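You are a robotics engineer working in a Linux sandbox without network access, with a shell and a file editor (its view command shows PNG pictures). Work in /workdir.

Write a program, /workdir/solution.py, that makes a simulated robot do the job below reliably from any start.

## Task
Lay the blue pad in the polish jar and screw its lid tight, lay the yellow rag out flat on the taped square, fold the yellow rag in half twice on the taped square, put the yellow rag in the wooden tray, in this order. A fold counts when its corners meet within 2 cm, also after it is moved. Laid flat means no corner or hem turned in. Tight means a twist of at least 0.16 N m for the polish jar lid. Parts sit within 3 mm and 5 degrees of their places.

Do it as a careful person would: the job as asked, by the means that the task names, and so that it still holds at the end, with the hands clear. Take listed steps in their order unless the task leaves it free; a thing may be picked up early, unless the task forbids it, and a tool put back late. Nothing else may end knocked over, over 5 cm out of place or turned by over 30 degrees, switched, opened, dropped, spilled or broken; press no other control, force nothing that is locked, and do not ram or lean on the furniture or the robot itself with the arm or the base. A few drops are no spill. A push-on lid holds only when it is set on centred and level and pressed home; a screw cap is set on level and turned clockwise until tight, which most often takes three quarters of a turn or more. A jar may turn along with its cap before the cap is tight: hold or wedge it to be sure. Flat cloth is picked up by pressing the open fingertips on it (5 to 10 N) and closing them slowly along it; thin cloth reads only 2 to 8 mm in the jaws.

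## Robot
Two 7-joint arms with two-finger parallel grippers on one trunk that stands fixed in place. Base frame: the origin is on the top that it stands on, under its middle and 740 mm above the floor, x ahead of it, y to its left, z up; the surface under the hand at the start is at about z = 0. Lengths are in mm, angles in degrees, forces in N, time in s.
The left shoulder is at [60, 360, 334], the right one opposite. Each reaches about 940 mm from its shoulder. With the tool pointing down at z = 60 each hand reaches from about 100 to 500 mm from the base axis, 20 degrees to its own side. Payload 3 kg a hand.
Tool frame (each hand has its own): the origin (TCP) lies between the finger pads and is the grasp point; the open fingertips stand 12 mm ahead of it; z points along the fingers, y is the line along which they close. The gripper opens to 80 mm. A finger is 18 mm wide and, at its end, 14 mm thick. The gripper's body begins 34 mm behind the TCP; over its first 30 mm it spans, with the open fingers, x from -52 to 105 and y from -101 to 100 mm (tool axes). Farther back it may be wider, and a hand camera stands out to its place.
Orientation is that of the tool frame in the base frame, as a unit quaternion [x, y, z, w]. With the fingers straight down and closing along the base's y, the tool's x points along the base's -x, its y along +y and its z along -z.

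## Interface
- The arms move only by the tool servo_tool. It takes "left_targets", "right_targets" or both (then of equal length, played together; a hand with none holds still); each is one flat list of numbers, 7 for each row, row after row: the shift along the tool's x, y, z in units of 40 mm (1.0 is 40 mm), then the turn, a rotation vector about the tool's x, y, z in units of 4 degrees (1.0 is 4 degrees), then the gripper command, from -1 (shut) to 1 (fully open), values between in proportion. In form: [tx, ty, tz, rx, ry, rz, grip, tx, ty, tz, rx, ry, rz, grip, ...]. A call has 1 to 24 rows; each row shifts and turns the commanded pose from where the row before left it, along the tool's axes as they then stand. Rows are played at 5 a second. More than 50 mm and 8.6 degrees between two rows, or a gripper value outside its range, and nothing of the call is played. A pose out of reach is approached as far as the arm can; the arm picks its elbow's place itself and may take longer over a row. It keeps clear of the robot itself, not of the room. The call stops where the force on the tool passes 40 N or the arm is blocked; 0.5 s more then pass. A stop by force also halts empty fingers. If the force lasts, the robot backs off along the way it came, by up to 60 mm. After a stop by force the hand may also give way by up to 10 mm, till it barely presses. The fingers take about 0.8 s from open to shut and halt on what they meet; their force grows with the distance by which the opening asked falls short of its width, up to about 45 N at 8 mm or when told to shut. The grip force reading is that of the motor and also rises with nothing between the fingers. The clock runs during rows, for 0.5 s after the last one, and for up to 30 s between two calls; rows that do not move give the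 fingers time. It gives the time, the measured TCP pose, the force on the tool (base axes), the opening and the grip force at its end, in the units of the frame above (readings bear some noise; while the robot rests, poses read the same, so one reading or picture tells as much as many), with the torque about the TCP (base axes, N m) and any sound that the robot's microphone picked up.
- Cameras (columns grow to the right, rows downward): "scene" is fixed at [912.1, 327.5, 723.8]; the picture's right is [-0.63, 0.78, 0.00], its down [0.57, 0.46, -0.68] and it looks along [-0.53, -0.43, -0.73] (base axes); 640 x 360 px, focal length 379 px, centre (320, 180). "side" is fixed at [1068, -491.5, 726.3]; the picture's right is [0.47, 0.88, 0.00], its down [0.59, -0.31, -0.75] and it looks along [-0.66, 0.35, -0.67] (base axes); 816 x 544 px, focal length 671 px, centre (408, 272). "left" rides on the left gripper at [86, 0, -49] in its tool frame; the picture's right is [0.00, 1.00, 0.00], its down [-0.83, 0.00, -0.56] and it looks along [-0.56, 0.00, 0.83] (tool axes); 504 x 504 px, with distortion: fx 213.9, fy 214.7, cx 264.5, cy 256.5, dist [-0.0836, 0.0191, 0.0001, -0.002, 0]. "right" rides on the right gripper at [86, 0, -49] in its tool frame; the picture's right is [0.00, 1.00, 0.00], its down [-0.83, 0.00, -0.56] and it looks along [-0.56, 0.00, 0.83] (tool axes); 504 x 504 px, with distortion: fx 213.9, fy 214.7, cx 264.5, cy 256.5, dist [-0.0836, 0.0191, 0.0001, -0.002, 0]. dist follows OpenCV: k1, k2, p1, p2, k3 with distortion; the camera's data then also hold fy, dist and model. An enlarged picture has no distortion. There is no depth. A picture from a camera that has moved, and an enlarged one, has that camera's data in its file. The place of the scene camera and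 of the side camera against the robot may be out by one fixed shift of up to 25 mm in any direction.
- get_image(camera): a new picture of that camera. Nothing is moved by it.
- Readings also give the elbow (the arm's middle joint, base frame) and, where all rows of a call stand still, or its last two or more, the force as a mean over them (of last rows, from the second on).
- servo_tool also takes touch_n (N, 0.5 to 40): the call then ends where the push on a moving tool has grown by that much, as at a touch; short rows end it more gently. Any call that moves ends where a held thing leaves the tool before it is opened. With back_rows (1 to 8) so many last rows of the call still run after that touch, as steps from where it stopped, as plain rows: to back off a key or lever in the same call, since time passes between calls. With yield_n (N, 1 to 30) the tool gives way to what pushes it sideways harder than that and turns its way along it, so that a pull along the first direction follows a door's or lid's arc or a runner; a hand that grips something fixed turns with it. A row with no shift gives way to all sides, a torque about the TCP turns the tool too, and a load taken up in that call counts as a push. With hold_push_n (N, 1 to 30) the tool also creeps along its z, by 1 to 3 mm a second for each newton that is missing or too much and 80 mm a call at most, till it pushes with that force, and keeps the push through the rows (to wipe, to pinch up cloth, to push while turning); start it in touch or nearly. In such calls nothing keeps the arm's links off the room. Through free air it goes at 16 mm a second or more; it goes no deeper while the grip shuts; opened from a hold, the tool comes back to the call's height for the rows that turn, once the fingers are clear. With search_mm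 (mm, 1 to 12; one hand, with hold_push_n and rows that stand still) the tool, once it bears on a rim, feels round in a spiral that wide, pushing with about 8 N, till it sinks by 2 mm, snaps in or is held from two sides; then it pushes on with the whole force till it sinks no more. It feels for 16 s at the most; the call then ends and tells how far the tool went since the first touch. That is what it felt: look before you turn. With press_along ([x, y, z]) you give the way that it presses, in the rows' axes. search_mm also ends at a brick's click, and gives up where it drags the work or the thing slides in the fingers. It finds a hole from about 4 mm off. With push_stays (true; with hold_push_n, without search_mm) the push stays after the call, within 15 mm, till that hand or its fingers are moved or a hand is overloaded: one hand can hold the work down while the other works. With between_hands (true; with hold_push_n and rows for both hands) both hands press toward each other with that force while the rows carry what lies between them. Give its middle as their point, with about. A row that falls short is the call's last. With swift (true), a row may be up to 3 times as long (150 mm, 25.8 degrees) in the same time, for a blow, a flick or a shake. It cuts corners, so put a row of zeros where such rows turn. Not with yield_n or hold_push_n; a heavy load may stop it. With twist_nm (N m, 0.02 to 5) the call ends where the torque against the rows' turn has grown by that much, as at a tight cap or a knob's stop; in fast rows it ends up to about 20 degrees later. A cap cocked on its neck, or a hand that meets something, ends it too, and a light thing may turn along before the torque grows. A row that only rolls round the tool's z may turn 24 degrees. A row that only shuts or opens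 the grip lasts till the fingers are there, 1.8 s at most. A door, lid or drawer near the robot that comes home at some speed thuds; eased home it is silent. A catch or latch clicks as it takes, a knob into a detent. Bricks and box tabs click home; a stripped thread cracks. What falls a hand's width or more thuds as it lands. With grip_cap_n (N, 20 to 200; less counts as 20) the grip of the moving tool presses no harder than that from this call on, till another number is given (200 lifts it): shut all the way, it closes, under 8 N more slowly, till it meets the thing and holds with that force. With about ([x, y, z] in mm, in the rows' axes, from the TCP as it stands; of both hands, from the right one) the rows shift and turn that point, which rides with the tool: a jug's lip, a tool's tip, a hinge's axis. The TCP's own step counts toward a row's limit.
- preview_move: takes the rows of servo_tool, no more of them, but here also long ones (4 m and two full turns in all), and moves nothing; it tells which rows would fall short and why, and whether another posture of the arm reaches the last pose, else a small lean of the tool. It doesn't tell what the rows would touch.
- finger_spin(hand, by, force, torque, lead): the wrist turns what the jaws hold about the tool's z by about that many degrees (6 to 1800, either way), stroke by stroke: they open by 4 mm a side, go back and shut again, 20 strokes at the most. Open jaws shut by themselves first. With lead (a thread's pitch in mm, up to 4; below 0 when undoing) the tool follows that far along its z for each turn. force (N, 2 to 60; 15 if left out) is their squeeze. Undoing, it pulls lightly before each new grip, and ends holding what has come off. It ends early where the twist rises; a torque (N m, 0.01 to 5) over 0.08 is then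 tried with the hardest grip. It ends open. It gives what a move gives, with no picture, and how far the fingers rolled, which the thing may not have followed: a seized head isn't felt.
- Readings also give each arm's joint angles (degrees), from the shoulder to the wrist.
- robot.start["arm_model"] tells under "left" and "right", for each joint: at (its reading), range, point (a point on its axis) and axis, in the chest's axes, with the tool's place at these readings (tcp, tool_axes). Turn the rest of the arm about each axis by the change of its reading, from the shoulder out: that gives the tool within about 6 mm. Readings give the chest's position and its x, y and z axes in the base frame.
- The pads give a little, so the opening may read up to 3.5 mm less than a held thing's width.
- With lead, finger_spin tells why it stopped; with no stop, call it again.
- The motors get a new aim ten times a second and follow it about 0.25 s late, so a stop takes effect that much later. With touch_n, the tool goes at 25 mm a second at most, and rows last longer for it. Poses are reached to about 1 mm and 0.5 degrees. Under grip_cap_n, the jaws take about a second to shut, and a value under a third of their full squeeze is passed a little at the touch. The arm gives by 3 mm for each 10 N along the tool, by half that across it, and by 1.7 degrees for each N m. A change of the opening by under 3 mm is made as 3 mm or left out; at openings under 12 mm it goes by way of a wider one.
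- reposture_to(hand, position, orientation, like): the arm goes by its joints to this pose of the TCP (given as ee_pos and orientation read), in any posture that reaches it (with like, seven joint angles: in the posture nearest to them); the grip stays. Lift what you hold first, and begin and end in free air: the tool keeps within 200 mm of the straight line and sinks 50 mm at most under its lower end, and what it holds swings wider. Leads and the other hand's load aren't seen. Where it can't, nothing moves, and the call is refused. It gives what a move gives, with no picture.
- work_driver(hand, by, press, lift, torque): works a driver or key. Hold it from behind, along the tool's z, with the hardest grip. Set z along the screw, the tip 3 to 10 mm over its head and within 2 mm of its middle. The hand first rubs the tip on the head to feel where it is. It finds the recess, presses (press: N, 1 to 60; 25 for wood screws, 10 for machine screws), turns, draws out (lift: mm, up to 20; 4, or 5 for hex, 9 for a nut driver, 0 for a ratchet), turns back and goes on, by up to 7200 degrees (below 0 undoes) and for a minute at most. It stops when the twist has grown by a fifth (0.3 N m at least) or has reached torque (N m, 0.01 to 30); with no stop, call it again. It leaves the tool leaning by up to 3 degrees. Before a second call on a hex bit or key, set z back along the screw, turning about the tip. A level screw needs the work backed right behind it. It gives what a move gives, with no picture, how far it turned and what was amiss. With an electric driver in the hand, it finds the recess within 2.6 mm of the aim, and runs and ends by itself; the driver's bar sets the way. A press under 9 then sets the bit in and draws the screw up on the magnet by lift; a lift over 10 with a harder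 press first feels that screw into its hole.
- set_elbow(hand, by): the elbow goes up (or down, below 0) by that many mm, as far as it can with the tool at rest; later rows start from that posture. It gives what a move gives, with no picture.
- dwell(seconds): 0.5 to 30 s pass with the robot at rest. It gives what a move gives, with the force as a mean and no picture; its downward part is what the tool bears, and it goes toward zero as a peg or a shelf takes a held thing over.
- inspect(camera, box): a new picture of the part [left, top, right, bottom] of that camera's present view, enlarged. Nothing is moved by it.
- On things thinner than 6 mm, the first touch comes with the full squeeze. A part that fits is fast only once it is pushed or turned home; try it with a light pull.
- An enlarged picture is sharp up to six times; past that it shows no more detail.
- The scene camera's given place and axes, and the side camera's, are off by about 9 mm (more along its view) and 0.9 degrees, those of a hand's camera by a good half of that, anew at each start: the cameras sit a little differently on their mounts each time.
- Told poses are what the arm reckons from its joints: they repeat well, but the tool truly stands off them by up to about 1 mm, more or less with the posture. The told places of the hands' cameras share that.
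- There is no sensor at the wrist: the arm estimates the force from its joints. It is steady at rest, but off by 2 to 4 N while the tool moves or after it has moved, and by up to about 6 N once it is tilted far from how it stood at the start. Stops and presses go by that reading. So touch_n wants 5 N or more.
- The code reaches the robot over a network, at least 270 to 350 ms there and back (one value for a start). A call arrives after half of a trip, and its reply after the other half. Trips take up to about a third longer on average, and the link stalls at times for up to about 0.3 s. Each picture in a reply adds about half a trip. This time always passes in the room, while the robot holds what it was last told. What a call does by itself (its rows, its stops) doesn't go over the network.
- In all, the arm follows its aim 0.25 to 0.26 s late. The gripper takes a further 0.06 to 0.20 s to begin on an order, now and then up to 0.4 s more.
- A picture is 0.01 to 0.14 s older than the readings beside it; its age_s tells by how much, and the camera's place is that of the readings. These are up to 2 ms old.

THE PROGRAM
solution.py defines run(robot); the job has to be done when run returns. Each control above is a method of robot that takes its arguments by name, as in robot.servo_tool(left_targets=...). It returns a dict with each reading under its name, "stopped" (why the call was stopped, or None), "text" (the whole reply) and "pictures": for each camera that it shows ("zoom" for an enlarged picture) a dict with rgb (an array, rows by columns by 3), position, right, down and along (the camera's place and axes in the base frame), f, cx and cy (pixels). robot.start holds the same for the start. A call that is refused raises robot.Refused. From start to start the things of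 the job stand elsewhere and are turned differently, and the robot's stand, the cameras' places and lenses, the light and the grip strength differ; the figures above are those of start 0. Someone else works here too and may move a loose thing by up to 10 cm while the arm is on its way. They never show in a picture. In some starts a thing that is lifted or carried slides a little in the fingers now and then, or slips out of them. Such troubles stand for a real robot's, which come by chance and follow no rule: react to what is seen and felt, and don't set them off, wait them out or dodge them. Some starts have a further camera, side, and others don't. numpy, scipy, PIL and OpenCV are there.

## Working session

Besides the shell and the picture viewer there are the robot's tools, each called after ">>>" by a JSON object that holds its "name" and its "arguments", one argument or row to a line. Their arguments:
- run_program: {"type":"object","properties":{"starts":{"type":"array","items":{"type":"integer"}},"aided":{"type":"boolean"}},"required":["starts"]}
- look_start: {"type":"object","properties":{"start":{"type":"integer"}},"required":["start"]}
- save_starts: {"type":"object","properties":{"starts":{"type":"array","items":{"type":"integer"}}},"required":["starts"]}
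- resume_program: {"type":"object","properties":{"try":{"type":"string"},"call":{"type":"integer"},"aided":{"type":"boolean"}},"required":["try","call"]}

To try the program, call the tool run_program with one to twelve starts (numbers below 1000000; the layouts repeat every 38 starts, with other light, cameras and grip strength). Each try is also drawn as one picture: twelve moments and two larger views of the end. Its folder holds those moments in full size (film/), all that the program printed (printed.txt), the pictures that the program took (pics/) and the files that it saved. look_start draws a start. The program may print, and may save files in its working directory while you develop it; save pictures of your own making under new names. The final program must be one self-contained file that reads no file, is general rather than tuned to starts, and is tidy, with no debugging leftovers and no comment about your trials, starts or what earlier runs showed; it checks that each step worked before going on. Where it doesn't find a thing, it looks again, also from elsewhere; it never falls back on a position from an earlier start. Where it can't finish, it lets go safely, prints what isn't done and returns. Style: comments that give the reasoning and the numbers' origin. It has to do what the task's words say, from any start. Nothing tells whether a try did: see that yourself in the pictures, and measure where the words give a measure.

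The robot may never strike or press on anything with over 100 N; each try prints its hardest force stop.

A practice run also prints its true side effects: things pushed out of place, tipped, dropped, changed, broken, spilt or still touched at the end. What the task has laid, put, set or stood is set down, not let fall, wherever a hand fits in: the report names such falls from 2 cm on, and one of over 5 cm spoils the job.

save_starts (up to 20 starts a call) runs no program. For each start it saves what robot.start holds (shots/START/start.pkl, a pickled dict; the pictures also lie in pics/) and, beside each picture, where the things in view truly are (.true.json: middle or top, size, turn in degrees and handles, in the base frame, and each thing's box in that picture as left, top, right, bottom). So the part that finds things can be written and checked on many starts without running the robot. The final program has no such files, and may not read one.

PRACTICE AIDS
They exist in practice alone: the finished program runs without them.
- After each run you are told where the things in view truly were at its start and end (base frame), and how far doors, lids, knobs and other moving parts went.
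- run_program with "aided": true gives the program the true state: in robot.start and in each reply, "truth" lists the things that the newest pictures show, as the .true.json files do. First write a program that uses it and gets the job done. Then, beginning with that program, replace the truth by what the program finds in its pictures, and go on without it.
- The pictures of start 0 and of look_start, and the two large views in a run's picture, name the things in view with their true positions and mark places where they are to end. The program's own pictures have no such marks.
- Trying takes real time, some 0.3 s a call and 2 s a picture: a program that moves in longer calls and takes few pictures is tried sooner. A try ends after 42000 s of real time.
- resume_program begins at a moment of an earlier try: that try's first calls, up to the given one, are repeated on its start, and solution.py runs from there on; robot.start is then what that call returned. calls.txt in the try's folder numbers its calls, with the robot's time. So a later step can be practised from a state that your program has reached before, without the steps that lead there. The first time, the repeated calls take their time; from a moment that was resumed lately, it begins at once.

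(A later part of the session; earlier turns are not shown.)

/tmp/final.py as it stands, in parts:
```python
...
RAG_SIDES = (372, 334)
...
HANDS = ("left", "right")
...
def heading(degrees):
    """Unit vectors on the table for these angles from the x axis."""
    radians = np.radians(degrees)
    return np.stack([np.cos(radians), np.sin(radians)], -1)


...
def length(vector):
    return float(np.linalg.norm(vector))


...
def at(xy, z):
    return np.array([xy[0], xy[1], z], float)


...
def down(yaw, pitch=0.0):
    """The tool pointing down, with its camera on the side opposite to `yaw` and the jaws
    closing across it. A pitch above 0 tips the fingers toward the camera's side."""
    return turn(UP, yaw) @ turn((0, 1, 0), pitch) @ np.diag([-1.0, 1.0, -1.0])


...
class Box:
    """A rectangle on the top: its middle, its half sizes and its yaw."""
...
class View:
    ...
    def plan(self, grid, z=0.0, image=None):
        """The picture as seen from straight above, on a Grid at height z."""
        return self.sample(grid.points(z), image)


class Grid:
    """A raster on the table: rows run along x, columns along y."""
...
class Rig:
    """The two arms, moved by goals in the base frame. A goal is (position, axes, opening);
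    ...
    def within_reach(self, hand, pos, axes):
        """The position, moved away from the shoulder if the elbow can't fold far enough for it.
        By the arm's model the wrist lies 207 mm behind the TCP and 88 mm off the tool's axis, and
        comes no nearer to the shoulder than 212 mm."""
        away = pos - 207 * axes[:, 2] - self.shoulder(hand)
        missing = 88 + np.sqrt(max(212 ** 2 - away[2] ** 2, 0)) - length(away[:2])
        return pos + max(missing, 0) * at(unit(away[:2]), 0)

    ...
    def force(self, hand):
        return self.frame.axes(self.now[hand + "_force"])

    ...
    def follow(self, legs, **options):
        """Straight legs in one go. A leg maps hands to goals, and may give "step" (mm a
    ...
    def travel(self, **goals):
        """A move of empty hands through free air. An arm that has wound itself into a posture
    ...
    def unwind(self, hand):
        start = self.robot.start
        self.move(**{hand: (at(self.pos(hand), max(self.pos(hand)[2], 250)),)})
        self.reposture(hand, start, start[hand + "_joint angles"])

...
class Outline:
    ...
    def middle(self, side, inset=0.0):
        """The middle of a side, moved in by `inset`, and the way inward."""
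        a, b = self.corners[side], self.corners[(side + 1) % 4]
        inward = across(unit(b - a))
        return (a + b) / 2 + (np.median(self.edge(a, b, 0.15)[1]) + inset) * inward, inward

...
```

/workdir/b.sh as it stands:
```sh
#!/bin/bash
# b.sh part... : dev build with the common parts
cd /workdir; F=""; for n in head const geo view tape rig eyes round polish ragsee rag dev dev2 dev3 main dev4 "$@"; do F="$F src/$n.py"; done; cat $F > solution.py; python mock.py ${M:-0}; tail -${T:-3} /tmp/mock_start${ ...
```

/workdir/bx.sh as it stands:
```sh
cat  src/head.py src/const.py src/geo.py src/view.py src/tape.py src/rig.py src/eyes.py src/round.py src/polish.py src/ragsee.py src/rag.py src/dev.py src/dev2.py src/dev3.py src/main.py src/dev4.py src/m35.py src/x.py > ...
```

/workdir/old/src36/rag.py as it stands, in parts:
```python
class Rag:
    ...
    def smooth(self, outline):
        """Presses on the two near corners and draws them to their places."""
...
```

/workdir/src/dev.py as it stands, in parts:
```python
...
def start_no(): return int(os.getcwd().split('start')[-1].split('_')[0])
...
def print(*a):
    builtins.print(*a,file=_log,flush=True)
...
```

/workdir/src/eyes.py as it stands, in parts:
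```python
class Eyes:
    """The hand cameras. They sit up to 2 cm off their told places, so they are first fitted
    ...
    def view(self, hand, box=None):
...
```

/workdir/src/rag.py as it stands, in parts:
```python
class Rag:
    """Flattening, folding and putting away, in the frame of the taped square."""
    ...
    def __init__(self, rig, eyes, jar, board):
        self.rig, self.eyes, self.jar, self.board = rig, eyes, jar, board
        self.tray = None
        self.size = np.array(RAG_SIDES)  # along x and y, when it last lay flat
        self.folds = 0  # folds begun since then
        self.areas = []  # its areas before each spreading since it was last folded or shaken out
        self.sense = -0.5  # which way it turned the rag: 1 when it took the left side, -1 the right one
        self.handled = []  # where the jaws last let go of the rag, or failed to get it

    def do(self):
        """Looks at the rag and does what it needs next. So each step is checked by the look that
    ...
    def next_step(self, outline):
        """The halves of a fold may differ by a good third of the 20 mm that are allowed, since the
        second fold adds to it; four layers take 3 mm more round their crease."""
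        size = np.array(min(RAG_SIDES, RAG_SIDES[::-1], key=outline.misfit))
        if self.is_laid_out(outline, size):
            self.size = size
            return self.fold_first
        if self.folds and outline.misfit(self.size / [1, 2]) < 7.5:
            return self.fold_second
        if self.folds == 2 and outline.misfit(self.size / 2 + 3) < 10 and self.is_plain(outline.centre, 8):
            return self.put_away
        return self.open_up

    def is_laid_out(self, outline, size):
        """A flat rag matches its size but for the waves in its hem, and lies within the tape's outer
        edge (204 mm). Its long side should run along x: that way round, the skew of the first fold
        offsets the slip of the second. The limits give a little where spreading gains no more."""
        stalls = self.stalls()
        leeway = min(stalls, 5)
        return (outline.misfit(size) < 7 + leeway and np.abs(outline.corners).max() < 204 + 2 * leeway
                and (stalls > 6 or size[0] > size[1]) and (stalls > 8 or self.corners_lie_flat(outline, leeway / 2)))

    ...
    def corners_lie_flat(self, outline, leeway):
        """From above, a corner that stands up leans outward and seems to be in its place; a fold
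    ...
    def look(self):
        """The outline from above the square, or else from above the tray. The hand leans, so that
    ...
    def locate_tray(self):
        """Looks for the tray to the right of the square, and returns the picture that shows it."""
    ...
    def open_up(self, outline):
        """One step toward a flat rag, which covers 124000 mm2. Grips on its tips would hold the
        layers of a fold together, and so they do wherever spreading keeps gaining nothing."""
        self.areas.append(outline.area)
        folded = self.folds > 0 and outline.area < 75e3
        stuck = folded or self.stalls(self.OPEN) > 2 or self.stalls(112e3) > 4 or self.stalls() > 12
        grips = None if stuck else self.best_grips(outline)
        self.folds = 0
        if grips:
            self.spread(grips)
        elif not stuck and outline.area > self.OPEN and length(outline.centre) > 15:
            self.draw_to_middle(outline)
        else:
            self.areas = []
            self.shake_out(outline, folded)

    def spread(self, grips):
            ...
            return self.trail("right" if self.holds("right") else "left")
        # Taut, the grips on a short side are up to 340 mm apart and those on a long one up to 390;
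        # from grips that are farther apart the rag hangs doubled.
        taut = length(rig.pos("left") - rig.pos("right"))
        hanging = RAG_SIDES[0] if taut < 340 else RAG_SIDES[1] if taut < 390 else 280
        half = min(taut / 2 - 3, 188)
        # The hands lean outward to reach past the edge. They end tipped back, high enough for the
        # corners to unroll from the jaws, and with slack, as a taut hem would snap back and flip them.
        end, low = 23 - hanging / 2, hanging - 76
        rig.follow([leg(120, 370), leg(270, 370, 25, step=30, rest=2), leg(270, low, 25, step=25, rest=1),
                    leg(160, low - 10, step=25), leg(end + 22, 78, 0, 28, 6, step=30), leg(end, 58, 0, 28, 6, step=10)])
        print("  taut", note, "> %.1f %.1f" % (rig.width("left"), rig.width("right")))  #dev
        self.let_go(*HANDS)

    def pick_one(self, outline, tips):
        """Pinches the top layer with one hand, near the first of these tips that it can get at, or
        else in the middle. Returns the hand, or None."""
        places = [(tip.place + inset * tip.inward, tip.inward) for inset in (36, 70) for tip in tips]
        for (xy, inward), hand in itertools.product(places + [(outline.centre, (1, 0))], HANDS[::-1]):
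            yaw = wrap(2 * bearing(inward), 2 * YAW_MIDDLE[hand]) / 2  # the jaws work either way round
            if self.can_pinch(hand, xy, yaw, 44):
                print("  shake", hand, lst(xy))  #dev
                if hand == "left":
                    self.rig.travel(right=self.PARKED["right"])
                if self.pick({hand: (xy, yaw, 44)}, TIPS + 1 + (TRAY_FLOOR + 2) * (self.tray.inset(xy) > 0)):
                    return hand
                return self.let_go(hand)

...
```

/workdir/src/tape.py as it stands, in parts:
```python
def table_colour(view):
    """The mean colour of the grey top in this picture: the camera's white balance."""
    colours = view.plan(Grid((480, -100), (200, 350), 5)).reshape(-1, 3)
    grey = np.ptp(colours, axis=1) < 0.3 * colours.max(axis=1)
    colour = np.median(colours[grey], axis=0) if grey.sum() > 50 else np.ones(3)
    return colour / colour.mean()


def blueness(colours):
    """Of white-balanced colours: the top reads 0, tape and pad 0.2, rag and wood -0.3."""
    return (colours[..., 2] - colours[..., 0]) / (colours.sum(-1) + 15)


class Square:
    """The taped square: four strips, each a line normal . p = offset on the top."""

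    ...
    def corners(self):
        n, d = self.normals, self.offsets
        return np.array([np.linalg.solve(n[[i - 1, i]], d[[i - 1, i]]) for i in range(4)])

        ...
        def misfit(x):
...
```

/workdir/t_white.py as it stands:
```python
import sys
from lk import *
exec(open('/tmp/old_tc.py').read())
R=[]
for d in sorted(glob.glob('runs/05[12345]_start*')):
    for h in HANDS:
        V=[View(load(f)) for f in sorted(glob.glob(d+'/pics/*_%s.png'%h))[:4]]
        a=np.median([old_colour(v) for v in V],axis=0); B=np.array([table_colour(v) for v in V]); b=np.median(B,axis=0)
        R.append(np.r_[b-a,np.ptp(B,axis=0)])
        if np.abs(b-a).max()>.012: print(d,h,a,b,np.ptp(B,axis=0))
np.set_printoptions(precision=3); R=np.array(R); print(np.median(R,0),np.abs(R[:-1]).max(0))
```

```bash
cd /workdir; python - <<'E'
p='src/tape.py'; s=open(p).read()
a=s.index('def table_colour'); b=s.index('def blueness')
new='''def table_colour(view):
    """The camera's white balance: the commonest hue on the bench, which is that of the grey top,
    whatever the cast. Parts that are out of the picture or overexposed don't count."""
    colours = view.plan(Grid((480, -100), (200, 350), 5)).reshape(-1, 3)
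    colours = colours[(colours.min(axis=1) > 20) & (colours.max(axis=1) < 250)]
    if len(colours) < 50:
        return np.ones(3)
    hues = colours / colours.mean(axis=1, keepdims=True)
    hue = np.median(hues, axis=0)
    for _ in range(4):
        hue = np.median(hues[np.argsort(np.abs(hues - hue).max(axis=1))[:len(hues) // 2]], axis=0)
    return hue


'''
open('/tmp/old_tc.py','w').write(s[a:b].replace('table_colour','old_colour'))
open(p,'w').write(s[:a]+new+s[b:])

p='src/rag.py'; s=open(p).read()
s=s.replace('''        self.handled = []  # where the jaws last let go of the rag, or failed to get it
''','''        self.handled = []  # where the jaws last let go of the rag, or failed to get it
        self.smoothings = 0  # since the last spreading
''')
s=s.replace('''            return self.put_away
        return self.open_up
''','''            return self.put_away
        if outline.misfit(size) < 45 and size[0] > size[1] and self.smoothings < VAR["ns"]:
            return self.smooth
        return self.open_up
''')
s=s.replace("self.areas.append(outline.area)\n","self.areas.append(outline.area)\n        self.smoothings = 0\n")
s=s.replace("end, low = 23 - hanging / 2","end, low = 28 - hanging / 2")
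s=s.replace("np.abs(outline.corners).max() < 204 + 2 * leeway","np.abs(outline.corners).max() < 212 + leeway")
s=s.replace('''    def pick_one(self, outline, tips):''','''    def smooth(self, outline, near=True):
        """Presses the shut fingertips on two corners and draws them to where the opposite side says
        that they belong, which takes out ridges. A stroke out over them, just clear of the top, then
        lays down a corner that stands up."""
        rig = self.rig
        self.smoothings += 1
        way, long = outline.middle(3 if near else 1)[1], max(RAG_SIDES) if outline.sides[3] < 353 else min(RAG_SIDES)
        strokes = {}
        for hand, corner in zip(HANDS, (1, 2) if near else (0, 3)):
            side, tip = self.SIDE[hand], outline.corners[corner]
            goal = outline.corners[corner ^ 1] + way * (long + 2) + [0, 2 * side]
            yaw = -side * (48 if near else 132)
            # The hand tips outward like a ski, and more where its elbow could not fold far enough.
            axes = down(yaw, 16)
            if length(rig.within_reach(hand, at(goal, 15), axes) - at(goal, 15)):
                axes = down(yaw, 28)
            inset = VAR["inset"] * heading(yaw)
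            strokes[hand] = (tip + inset, goal + inset, goal, axes)

        def leg(stage, heights, **options):
            return dict({hand: (at(stroke[stage], heights[hand]), stroke[3], 0) for hand, stroke in strokes.items()},
                        **options)

        for hand in ("right", "left"):
            if not rig.travel(**{hand: leg(0, dict.fromkeys(HANDS, 110))[hand]}):
                return
        rig.follow([leg(0, dict.fromkeys(HANDS, 45)), leg(0, dict.fromkeys(HANDS, 20), step=8, rest=1)])
        for hand in HANDS:
            rig.follow([{hand: (at(strokes[hand][0], 11),), "step": 1}], touch_n=VAR["touch"])
        touch = {hand: rig.aim[hand][0][2] for hand in HANDS}
        note = " ".join("z%.1f F%d by%s" % (touch[h], rig.force(h)[2], lst(strokes[h][1] - strokes[h][0])) for h in HANDS)  #dev
        clear = {hand: z + VAR["skim"] for hand, z in touch.items()}
        rig.follow([leg(1, touch, step=4, rest=1)])
        print("  smooth", note, ">", *["F%d" % rig.force(h)[2] for h in HANDS])  #dev
        rig.follow([leg(1, clear, rest=1), leg(2, clear, step=6, rest=1), leg(2, dict.fromkeys(HANDS, 40), step=8),
                    leg(2, dict.fromkeys(HANDS, 120))])

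    def pick_one(self, outline, tips):''')
open(p,'w').write(s)
E
python t_white.py
cat > src/m39.py <<'E'
STARTS=[0,1,2,3,4,5,9,11,12,14,18,32]
def run(robot):
    k=STARTS.index(start_no()%38); mock='mock' in os.getcwd()
    VAR.update(tmax=300,ns=2,inset=(30,45,60)[k%3],skim=(1.5,3)[k//3%2],touch=(6,6)[k//6]); print('VAR',*['%s=%s'%x for x in VAR.items()])
    try:
        g=Rig(robot); e=Eyes(g); r=Rag(g,e,at((0,330),63),Box((60,320),(115,40),0))
        if mock: globals()['find_tray']=lambda *a:Box((30,-350),120,5)
        for h in HANDS: g.unwind(h)
        r.locate_tray()
        r.open_up(r.look()); o=r.look()
        if o.area>105e3:
            r.smooth(o); o=r.look(); r.corners_lie_flat(o,0)
            if k>=6: r.smooth(o,False); r.smoothings=1
        r.locate_tray=lambda f=r.locate_tray,first=[1]: first.pop() if first else f()
        g.unwind=lambda h,f=g.unwind,first=[1,1]: first.pop() if first else f(h)
        r.do(); print('END t%d'%g.now['time'])
    except Exception: print(__import__('traceback').format_exc())
E
cat >> src/dev4.py <<'E'
E
cat src/dev4.py | head -3; grep -n "self.reply" src/eyes.py; T=30 ./b.sh m39
```

```text
runs/051_start139 right [0.96 1.02 1.02] [0.95 1.02 1.03] [0.03 0.   0.03]
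runs/051_start199 right [0.97 1.03 0.99] [0.96 1.03 1.01] [0.01 0.   0.01]
runs/051_start202 right [0.97 1.02 1.  ] [0.97 1.02 1.01] [0.03 0.   0.03]
runs/052_start1 right [1.   1.03 0.98] [0.98 1.03 0.99] [0.02 0.   0.02]
runs/052_start102 left [1.   1.03 0.97] [0.99 1.03 0.99] [0.01 0.   0.01]
runs/053_start102 left [1.   1.03 0.97] [0.99 1.03 0.99] [0.01 0.   0.01]
runs/053_start245 left [1.   1.02 0.97] [0.99 1.03 0.99] [0.01 0.   0.01]
runs/054_start300 left [1.03 1.03 0.94] [1.02 1.03 0.95] [0.01 0.   0.01]
runs/054_start301 right [0.98 1.02 1.  ] [0.96 1.02 1.02] [0.02 0.   0.02]
runs/055_start323 right [0.97 0.97 1.06] [1.21 0.99 0.8 ] [0.03 0.   0.03]
[-0.004  0.     0.006  0.015  0.001  0.014] [0.015 0.005 0.015 0.038 0.003 0.039]
VAR.update(tmax=800)
def state(job,tag,look=False,_s=state): _s(job,tag,look)
def seen(job,o,view,u=np.array([1.,0])):
46:        self.reply = reply  #dev
mock ok 127 calls 328 s
  cost 10
  grips [158,174,-135] [-158,174,-45]
   pinch z12.8 w3.0 w3.0
  taut 396 F0 w3.0 3.0 > 3.0 3.0
SEEN t184 [332,364,332,364] s1 A121.8 | H far[0,-5] near[0,-5] top 62
  STEP open_up stalls 3 ext 182
  cost 10
  grips [158,174,-135] [-158,174,-45]
   pinch z12.8 w3.0 w3.0
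  taut 396 F0 w3.0 3.0 > 3.0 3.0
SEEN t220 [332,364,332,364] s1 A121.8 | H far[0,-5] near[0,-5] top 62
  STEP open_up stalls 4 ext 182
  cost 10
  grips [158,174,-135] [-158,174,-45]
   pinch z12.8 w3.0 w3.0
  taut 396 F0 w3.0 3.0 > 3.0 3.0
SEEN t255 [332,364,332,364] s1 A121.8 | H far[0,-5] near[0,-5] top 62
  STEP open_up stalls 5 ext 182
  cost 10
  grips [158,174,-135] [-158,174,-45]
   pinch z12.8 w3.0 w3.0
  taut 396 F0 w3.0 3.0 > 3.0 3.0
SEEN t291 [332,364,332,364] s1 A121.8 | H far[0,-5] near[0,-5] top 62
  STEP open_up stalls 6 ext 182
  cost 10
  grips [158,174,-135] [-158,174,-45]
   pinch z12.8 w3.0 w3.0
  taut 396 F0 w3.0 3.0 > 3.0 3.0
SEEN t327 [332,364,332,364] s1 A121.8 | H far[0,-5] near[0,-5] top 62
END t327
```

>>> {"name": "run_program", "arguments": {
  "starts": [0,1,2,3,4,5,9,11,12,14,18,32],
  "aided": true
}}

```text
start 0: the program ran to its end; ended at 315 s after 109 calls; force stops 0; side effects: none; picture: runs/056_start0/film.png
truly, at the start (base frame, mm): polish jar middle [467.0, 188.0, 38.0], turned 161.0 degrees; blue polish pad middle [542.0, 163.0, 20.0], turned 161.0 degrees; polish jar lid middle [649.0, 168.0, 16.0], turned 90.0 degrees; yellow rag middle [472.0, -135.0, 19.0], its own corners [[579.0, -167.0, 1.0], [546.0, -86.0, 1.0], [496.0, -42.0, 24.0], [334.0, -226.0, 2.0]], 29% lying open; taped square top [480.0, -140.0, 0.0], turned 90.0 degrees; wooden tray top [545.0, -499.0, 6.0], turned 83.0 degrees; polish board middle [542.0, 163.0, 6.0], turned 161.0 degrees; wooden tray middle [545.0, -499.0, 20.0], turned 83.0 degrees
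truly, at the end (base frame, mm): polish jar middle [467.0, 188.0, 38.0], turned 161.0 degrees; blue polish pad middle [542.0, 163.0, 20.0], turned 161.0 degrees; polish jar lid middle [649.0, 168.0, 16.0], turned 90.0 degrees; yellow rag middle [491.0, -122.0, 4.0], its own corners [[399.0, -205.0, 5.0], [402.0, -208.0, 7.0], [417.0, -208.0, 3.0], [402.0, -199.0, 1.0]], 26% lying open; taped square top [480.0, -140.0, 0.0], turned 90.0 degrees; wooden tray top [545.0, -499.0, 6.0], turned 83.0 degrees; polish board middle [542.0, 163.0, 6.0], turned 161.0 degrees

start 1: the program ran to its end; ended at 303 s after 108 calls; force stops 0; side effects: none; picture: runs/056_start1/film.png
truly, at the start (base frame, mm): polish jar middle [427.0, 193.0, 38.0], turned 164.0 degrees; blue polish pad middle [635.0, 179.0, 15.0], turned 50.0 degrees; polish jar lid middle [605.0, 108.0, 15.0], turned 114.0 degrees; yellow rag middle [472.0, -135.0, 19.0], its own corners [[579.0, -167.0, 1.0], [546.0, -86.0, 1.0], [496.0, -42.0, 24.0], [334.0, -226.0, 2.0]], 29% lying open; taped square top [480.0, -140.0, 0.0], turned 90.0 degrees; wooden tray top [479.0, -508.0, 6.0], turned 102.0 degrees; polish board middle [504.0, 171.0, 6.0], turned 164.0 degrees; wooden tray middle [479.0, -508.0, 20.0], turned 102.0 degrees
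truly, at the end (base frame, mm): polish jar middle [427.0, 193.0, 38.0], turned 164.0 degrees; blue polish pad middle [635.0, 179.0, 15.0], turned 50.0 degrees; polish jar lid middle [605.0, 108.0, 15.0], turned 114.0 degrees; yellow rag middle [489.0, -122.0, 4.0], its own corners [[409.0, -205.0, 1.0], [401.0, -193.0, 3.0], [396.0, -203.0, 6.0], [400.0, -205.0, 7.0]], 26% lying open; taped square top [480.0, -140.0, 0.0], turned 90.0 degrees; wooden tray top [479.0, -508.0, 6.0], turned 102.0 degrees; polish board middle [504.0, 171.0, 6.0], turned 164.0 degrees

start 2: the program ran to its end; ended at 238 s after 87 calls; force stops 0; side effects: none; picture: runs/056_start2/film.png
truly, at the start (base frame, mm): polish jar middle [461.0, 175.0, 38.0], turned 174.0 degrees; blue polish pad middle [541.0, 166.0, 20.0], turned 174.0 degrees; polish jar lid middle [622.0, 178.0, 19.0], turned -51.0 degrees; yellow rag middle [472.0, -135.0, 19.0], its own corners [[579.0, -167.0, 1.0], [546.0, -86.0, 1.0], [496.0, -42.0, 24.0], [334.0, -226.0, 2.0]], 29% lying open; taped square top [480.0, -140.0, 0.0], turned 90.0 degrees; wooden tray top [473.0, -491.0, 6.0], turned 90.0 degrees; polish board middle [541.0, 166.0, 6.0], turned 174.0 degrees; wooden tray middle [473.0, -491.0, 20.0], turned 90.0 degrees
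truly, at the end (base frame, mm): polish jar middle [461.0, 175.0, 38.0], turned 174.0 degrees; blue polish pad middle [541.0, 166.0, 20.0], turned 174.0 degrees; polish jar lid middle [622.0, 178.0, 19.0], turned -51.0 degrees; yellow rag middle [464.0, -502.0, 10.0], its own corners [[376.0, -424.0, 7.0], [386.0, -417.0, 8.0], [381.0, -413.0, 9.0], [382.0, -414.0, 11.0]], 26% lying open; taped square top [480.0, -140.0, 0.0], turned 90.0 degrees; wooden tray top [473.0, -492.0, 6.0], turned 90.0 degrees; wooden tray middle [473.0, -492.0, 20.0], turned 90.0 degrees; polish board middle [541.0, 166.0, 6.0], turned 174.0 degrees

start 3: the program ran to its end; ended at 315 s after 109 calls; force stops 1, the hardest at 40 N; side effects: none; picture: runs/056_start3/film.png
truly, at the start (base frame, mm): polish jar middle [451.0, 167.0, 38.0], turned 174.0 degrees; blue polish pad middle [530.0, 159.0, 20.0], turned 174.0 degrees; polish jar lid middle [632.0, 188.0, 16.0], turned -35.0 degrees; yellow rag middle [472.0, -135.0, 19.0], its own corners [[579.0, -167.0, 1.0], [546.0, -86.0, 1.0], [496.0, -42.0, 24.0], [334.0, -226.0, 2.0]], 29% lying open; taped square top [480.0, -140.0, 0.0], turned 90.0 degrees; wooden tray top [524.0, -503.0, 6.0], turned 92.0 degrees; polish board middle [530.0, 159.0, 6.0], turned 174.0 degrees; wooden tray middle [524.0, -503.0, 20.0], turned 92.0 degrees
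truly, at the end (base frame, mm): polish jar middle [451.0, 167.0, 38.0], turned 174.0 degrees; blue polish pad middle [530.0, 159.0, 20.0], turned 174.0 degrees; polish jar lid middle [632.0, 188.0, 16.0], turned -35.0 degrees; yellow rag middle [488.0, -121.0, 4.0], its own corners [[406.0, -203.0, 1.0], [399.0, -190.0, 3.0], [394.0, -201.0, 5.0], [398.0, -204.0, 7.0]], 25% lying open; taped square top [480.0, -140.0, 0.0], turned 90.0 degrees; wooden tray top [524.0, -503.0, 6.0], turned 92.0 degrees; polish board middle [530.0, 159.0, 6.0], turned 174.0 degrees

start 4: the program ran to its end; ended at 320 s after 113 calls; force stops 0; side effects: none; picture: runs/056_start4/film.png
truly, at the start (base frame, mm): polish jar middle [424.0, 187.0, 38.0], turned 173.0 degrees; blue polish pad middle [504.0, 177.0, 20.0], turned 173.0 degrees; polish jar lid middle [605.0, 199.0, 17.0], turned -16.0 degrees; yellow rag middle [472.0, -135.0, 19.0], its own corners [[579.0, -167.0, 1.0], [546.0, -86.0, 1.0], [496.0, -42.0, 24.0], [334.0, -226.0, 2.0]], 29% lying open; taped square top [480.0, -140.0, 0.0], turned 90.0 degrees; wooden tray top [534.0, -507.0, 6.0], turned 85.0 degrees; polish board middle [504.0, 177.0, 6.0], turned 173.0 degrees; wooden tray middle [534.0, -507.0, 20.0], turned 85.0 degrees
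truly, at the end (base frame, mm): polish jar middle [424.0, 187.0, 38.0], turned 173.0 degrees; blue polish pad middle [504.0, 177.0, 20.0], turned 173.0 degrees; polish jar lid middle [605.0, 199.0, 17.0], turned -16.0 degrees; yellow rag middle [473.0, -157.0, 1.0], its own corners [[303.0, -282.0, 3.0], [636.0, -275.0, 7.0], [640.0, 24.0, 1.0], [304.0, 25.0, 5.0]], 89% lying open; taped square top [480.0, -140.0, 0.0], turned 90.0 degrees; wooden tray top [534.0, -507.0, 6.0], turned 85.0 degrees; polish board middle [504.0, 177.0, 6.0], turned 173.0 degrees

start 5: the program ran to its end; ended at 226 s after 87 calls; force stops 0; side effects: none; picture: runs/056_start5/film.png
truly, at the start (base frame, mm): polish jar middle [460.0, 180.0, 38.0], turned 164.0 degrees; blue polish pad middle [537.0, 157.0, 20.0], turned 164.0 degrees; polish jar lid middle [650.0, 158.0, 15.0], turned -65.0 degrees; yellow rag middle [472.0, -135.0, 19.0], its own corners [[579.0, -167.0, 1.0], [546.0, -86.0, 1.0], [496.0, -42.0, 24.0], [334.0, -226.0, 2.0]], 29% lying open; taped square top [480.0, -140.0, 0.0], turned 90.0 degrees; wooden tray top [474.0, -490.0, 6.0], turned 93.0 degrees; polish board middle [537.0, 157.0, 6.0], turned 164.0 degrees; wooden tray middle [474.0, -490.0, 20.0], turned 93.0 degrees
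truly, at the end (base frame, mm): polish jar middle [460.0, 180.0, 38.0], turned 164.0 degrees; blue polish pad middle [537.0, 157.0, 20.0], turned 164.0 degrees; polish jar lid middle [650.0, 158.0, 15.0], turned -65.0 degrees; yellow rag middle [474.0, -508.0, 11.0], its own corners [[385.0, -433.0, 7.0], [391.0, -430.0, 9.0], [386.0, -427.0, 11.0], [385.0, -428.0, 14.0]], 25% lying open; taped square top [480.0, -140.0, 0.0], turned 90.0 degrees; wooden tray top [474.0, -494.0, 6.0], turned 93.0 degrees; wooden tray middle [474.0, -494.0, 20.0], turned 93.0 degrees; polish board middle [537.0, 157.0, 6.0], turned 164.0 degrees

start 9: the program ran to its end; ended at 338 s after 116 calls; force stops 0; side effects: none; picture: runs/056_start9/film.png
truly, at the start (base frame, mm): polish jar middle [483.0, 136.0, 38.0], turned 166.0 degrees; blue polish pad middle [561.0, 116.0, 20.0], turned 166.0 degrees; polish jar lid middle [617.0, 62.0, 19.0], turned -118.0 degrees; yellow rag middle [472.0, -185.0, 19.0], its own corners [[579.0, -217.0, 1.0], [546.0, -136.0, 1.0], [496.0, -92.0, 24.0], [334.0, -276.0, 2.0]], 29% lying open; taped square top [480.0, -190.0, 0.0], turned 90.0 degrees; wooden tray top [489.0, -533.0, 6.0], turned 89.0 degrees; polish board middle [561.0, 116.0, 6.0], turned 166.0 degrees; wooden tray middle [489.0, -533.0, 20.0], turned 89.0 degrees
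truly, at the end (base frame, mm): polish jar middle [483.0, 136.0, 38.0], turned 166.0 degrees; blue polish pad middle [561.0, 116.0, 20.0], turned 166.0 degrees; polish jar lid middle [618.0, 64.0, 19.0], turned -118.0 degrees; yellow rag middle [492.0, -172.0, 4.0], its own corners [[401.0, -253.0, 7.0], [402.0, -255.0, 8.0], [415.0, -257.0, 3.0], [404.0, -251.0, 2.0]], 27% lying open; taped square top [480.0, -190.0, 0.0], turned 90.0 degrees; wooden tray top [489.0, -533.0, 6.0], turned 89.0 degrees; polish board middle [561.0, 116.0, 6.0], turned 166.0 degrees

start 11: the program ran to its end; ended at 259 s after 94 calls; force stops 0; side effects: none; picture: runs/056_start11/film.png
truly, at the start (base frame, mm): polish jar middle [447.0, 170.0, 38.0], turned 173.0 degrees; blue polish pad middle [527.0, 161.0, 20.0], turned 173.0 degrees; polish jar lid middle [599.0, 118.0, 19.0], turned 31.0 degrees; yellow rag middle [422.0, -135.0, 19.0], its own corners [[529.0, -167.0, 1.0], [496.0, -86.0, 1.0], [446.0, -42.0, 24.0], [284.0, -226.0, 2.0]], 29% lying open; taped square top [430.0, -140.0, 0.0], turned 90.0 degrees; wooden tray top [515.0, -494.0, 6.0], turned 86.0 degrees; polish board middle [527.0, 161.0, 6.0], turned 173.0 degrees; wooden tray middle [515.0, -494.0, 20.0], turned 86.0 degrees
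truly, at the end (base frame, mm): polish jar middle [447.0, 170.0, 38.0], turned 173.0 degrees; blue polish pad middle [527.0, 161.0, 20.0], turned 173.0 degrees; polish jar lid middle [599.0, 118.0, 19.0], turned 31.0 degrees; yellow rag middle [504.0, -504.0, 10.0], its own corners [[424.0, -418.0, 7.0], [435.0, -411.0, 9.0], [428.0, -408.0, 14.0], [430.0, -408.0, 16.0]], 26% lying open; taped square top [430.0, -140.0, 0.0], turned 90.0 degrees; wooden tray top [515.0, -495.0, 6.0], turned 86.0 degrees; wooden tray middle [515.0, -495.0, 20.0], turned 86.0 degrees; polish board middle [527.0, 161.0, 6.0], turned 173.0 degrees

start 12: the program ran to its end; ended at 253 s after 95 calls; force stops 0; side effects: none; picture: runs/056_start12/film.png
truly, at the start (base frame, mm): polish jar middle [427.0, 194.0, 38.0], turned 166.0 degrees; blue polish pad middle [505.0, 175.0, 20.0], turned 166.0 degrees; polish jar lid middle [603.0, 127.0, 17.0], turned -44.0 degrees; yellow rag middle [422.0, -135.0, 19.0], its own corners [[529.0, -167.0, 1.0], [496.0, -86.0, 1.0], [446.0, -42.0, 24.0], [284.0, -226.0, 2.0]], 29% lying open; taped square top [430.0, -140.0, 0.0], turned 90.0 degrees; wooden tray top [465.0, -496.0, 6.0], turned 97.0 degrees; polish board middle [505.0, 175.0, 6.0], turned 166.0 degrees; wooden tray middle [465.0, -496.0, 20.0], turned 97.0 degrees
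truly, at the end (base frame, mm): polish jar middle [427.0, 194.0, 38.0], turned 166.0 degrees; blue polish pad middle [505.0, 175.0, 20.0], turned 166.0 degrees; polish jar lid middle [603.0, 127.0, 17.0], turned -44.0 degrees; yellow rag middle [464.0, -512.0, 10.0], its own corners [[377.0, -436.0, 7.0], [386.0, -428.0, 8.0], [375.0, -426.0, 11.0], [375.0, -428.0, 12.0]], 26% lying open; taped square top [430.0, -140.0, 0.0], turned 90.0 degrees; wooden tray top [466.0, -499.0, 6.0], turned 97.0 degrees; wooden tray middle [466.0, -499.0, 20.0], turned 97.0 degrees; polish board middle [505.0, 175.0, 6.0], turned 166.0 degrees

start 14: the program ran to its end; ended at 339 s after 125 calls; force stops 8, the hardest at 40 N; side effects: none; picture: runs/056_start14/film.png
truly, at the start (base frame, mm): polish jar middle [446.0, 176.0, 38.0], turned 172.0 degrees; blue polish pad middle [526.0, 166.0, 20.0], turned 172.0 degrees; polish jar lid middle [610.0, 171.0, 19.0], turned 82.0 degrees; yellow rag middle [472.0, -135.0, 19.0], its own corners [[579.0, -167.0, 1.0], [546.0, -86.0, 1.0], [496.0, -42.0, 24.0], [334.0, -226.0, 2.0]], 29% lying open; taped square top [480.0, -140.0, 0.0], turned 90.0 degrees; wooden tray top [477.0, -493.0, 6.0], turned 93.0 degrees; polish board middle [526.0, 166.0, 6.0], turned 172.0 degrees; wooden tray middle [477.0, -493.0, 20.0], turned 93.0 degrees
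truly, at the end (base frame, mm): polish jar middle [446.0, 176.0, 38.0], turned 172.0 degrees; blue polish pad middle [526.0, 166.0, 20.0], turned 172.0 degrees; polish jar lid middle [610.0, 171.0, 19.0], turned 82.0 degrees; yellow rag middle [477.0, -158.0, 2.0], its own corners [[675.0, -230.0, 4.0], [655.0, -226.0, 1.0], [290.0, -231.0, 2.0], [303.0, -264.0, 1.0]], 53% lying open; taped square top [480.0, -140.0, 0.0], turned 90.0 degrees; wooden tray top [477.0, -493.0, 6.0], turned 93.0 degrees; polish board middle [526.0, 166.0, 6.0], turned 172.0 degrees

start 18: the program ran to its end; ended at 340 s after 120 calls; force stops 0; side effects: none; picture: runs/056_start18/film.png
truly, at the start (base frame, mm): polish jar middle [482.0, 151.0, 38.0], turned 178.0 degrees; blue polish pad middle [562.0, 148.0, 20.0], turned 178.0 degrees; polish jar lid middle [651.0, 192.0, 17.0], turned 150.0 degrees; yellow rag middle [472.0, -135.0, 19.0], its own corners [[579.0, -167.0, 1.0], [546.0, -86.0, 1.0], [496.0, -42.0, 24.0], [334.0, -226.0, 2.0]], 29% lying open; taped square top [480.0, -140.0, 0.0], turned 90.0 degrees; wooden tray top [570.0, -506.0, 6.0], turned 91.0 degrees; polish board middle [562.0, 148.0, 6.0], turned 178.0 degrees; wooden tray middle [570.0, -506.0, 20.0], turned 91.0 degrees
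truly, at the end (base frame, mm): polish jar middle [482.0, 151.0, 38.0], turned 178.0 degrees; blue polish pad middle [562.0, 148.0, 20.0], turned 178.0 degrees; polish jar lid middle [651.0, 192.0, 17.0], turned 150.0 degrees; yellow rag middle [489.0, -122.0, 4.0], its own corners [[395.0, -202.0, 2.0], [399.0, -206.0, 8.0], [413.0, -204.0, 3.0], [398.0, -196.0, 1.0]], 26% lying open; taped square top [480.0, -140.0, 0.0], turned 90.0 degrees; wooden tray top [570.0, -506.0, 6.0], turned 91.0 degrees; polish board middle [562.0, 148.0, 6.0], turned 178.0 degrees

start 32: the program ran to its end; ended at 253 s after 95 calls; force stops 0; side effects: none; picture: runs/056_start32/film.png
truly, at the start (base frame, mm): polish jar middle [495.0, 133.0, 38.0], turned 177.0 degrees; blue polish pad middle [575.0, 128.0, 20.0], turned 177.0 degrees; polish jar lid middle [652.0, 77.0, 17.0], turned -32.0 degrees; yellow rag middle [472.0, -185.0, 19.0], its own corners [[579.0, -217.0, 1.0], [546.0, -136.0, 1.0], [496.0, -92.0, 24.0], [334.0, -276.0, 2.0]], 29% lying open; taped square top [480.0, -190.0, 0.0], turned 90.0 degrees; wooden tray top [515.0, -547.0, 6.0], turned 83.0 degrees; polish board middle [575.0, 128.0, 6.0], turned 177.0 degrees; wooden tray middle [515.0, -547.0, 20.0], turned 83.0 degrees
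truly, at the end (base frame, mm): polish jar middle [495.0, 133.0, 38.0], turned 177.0 degrees; blue polish pad middle [575.0, 128.0, 20.0], turned 177.0 degrees; polish jar lid middle [652.0, 77.0, 17.0], turned -32.0 degrees; yellow rag middle [511.0, -560.0, 10.0], its own corners [[433.0, -473.0, 7.0], [444.0, -467.0, 8.0], [439.0, -461.0, 9.0], [442.0, -460.0, 15.0]], 26% lying open; taped square top [480.0, -190.0, 0.0], turned 90.0 degrees; wooden tray top [515.0, -549.0, 6.0], turned 83.0 degrees; wooden tray middle [515.0, -549.0, 20.0], turned 83.0 degrees; polish board middle [575.0, 128.0, 6.0], turned 177.0 degrees
```

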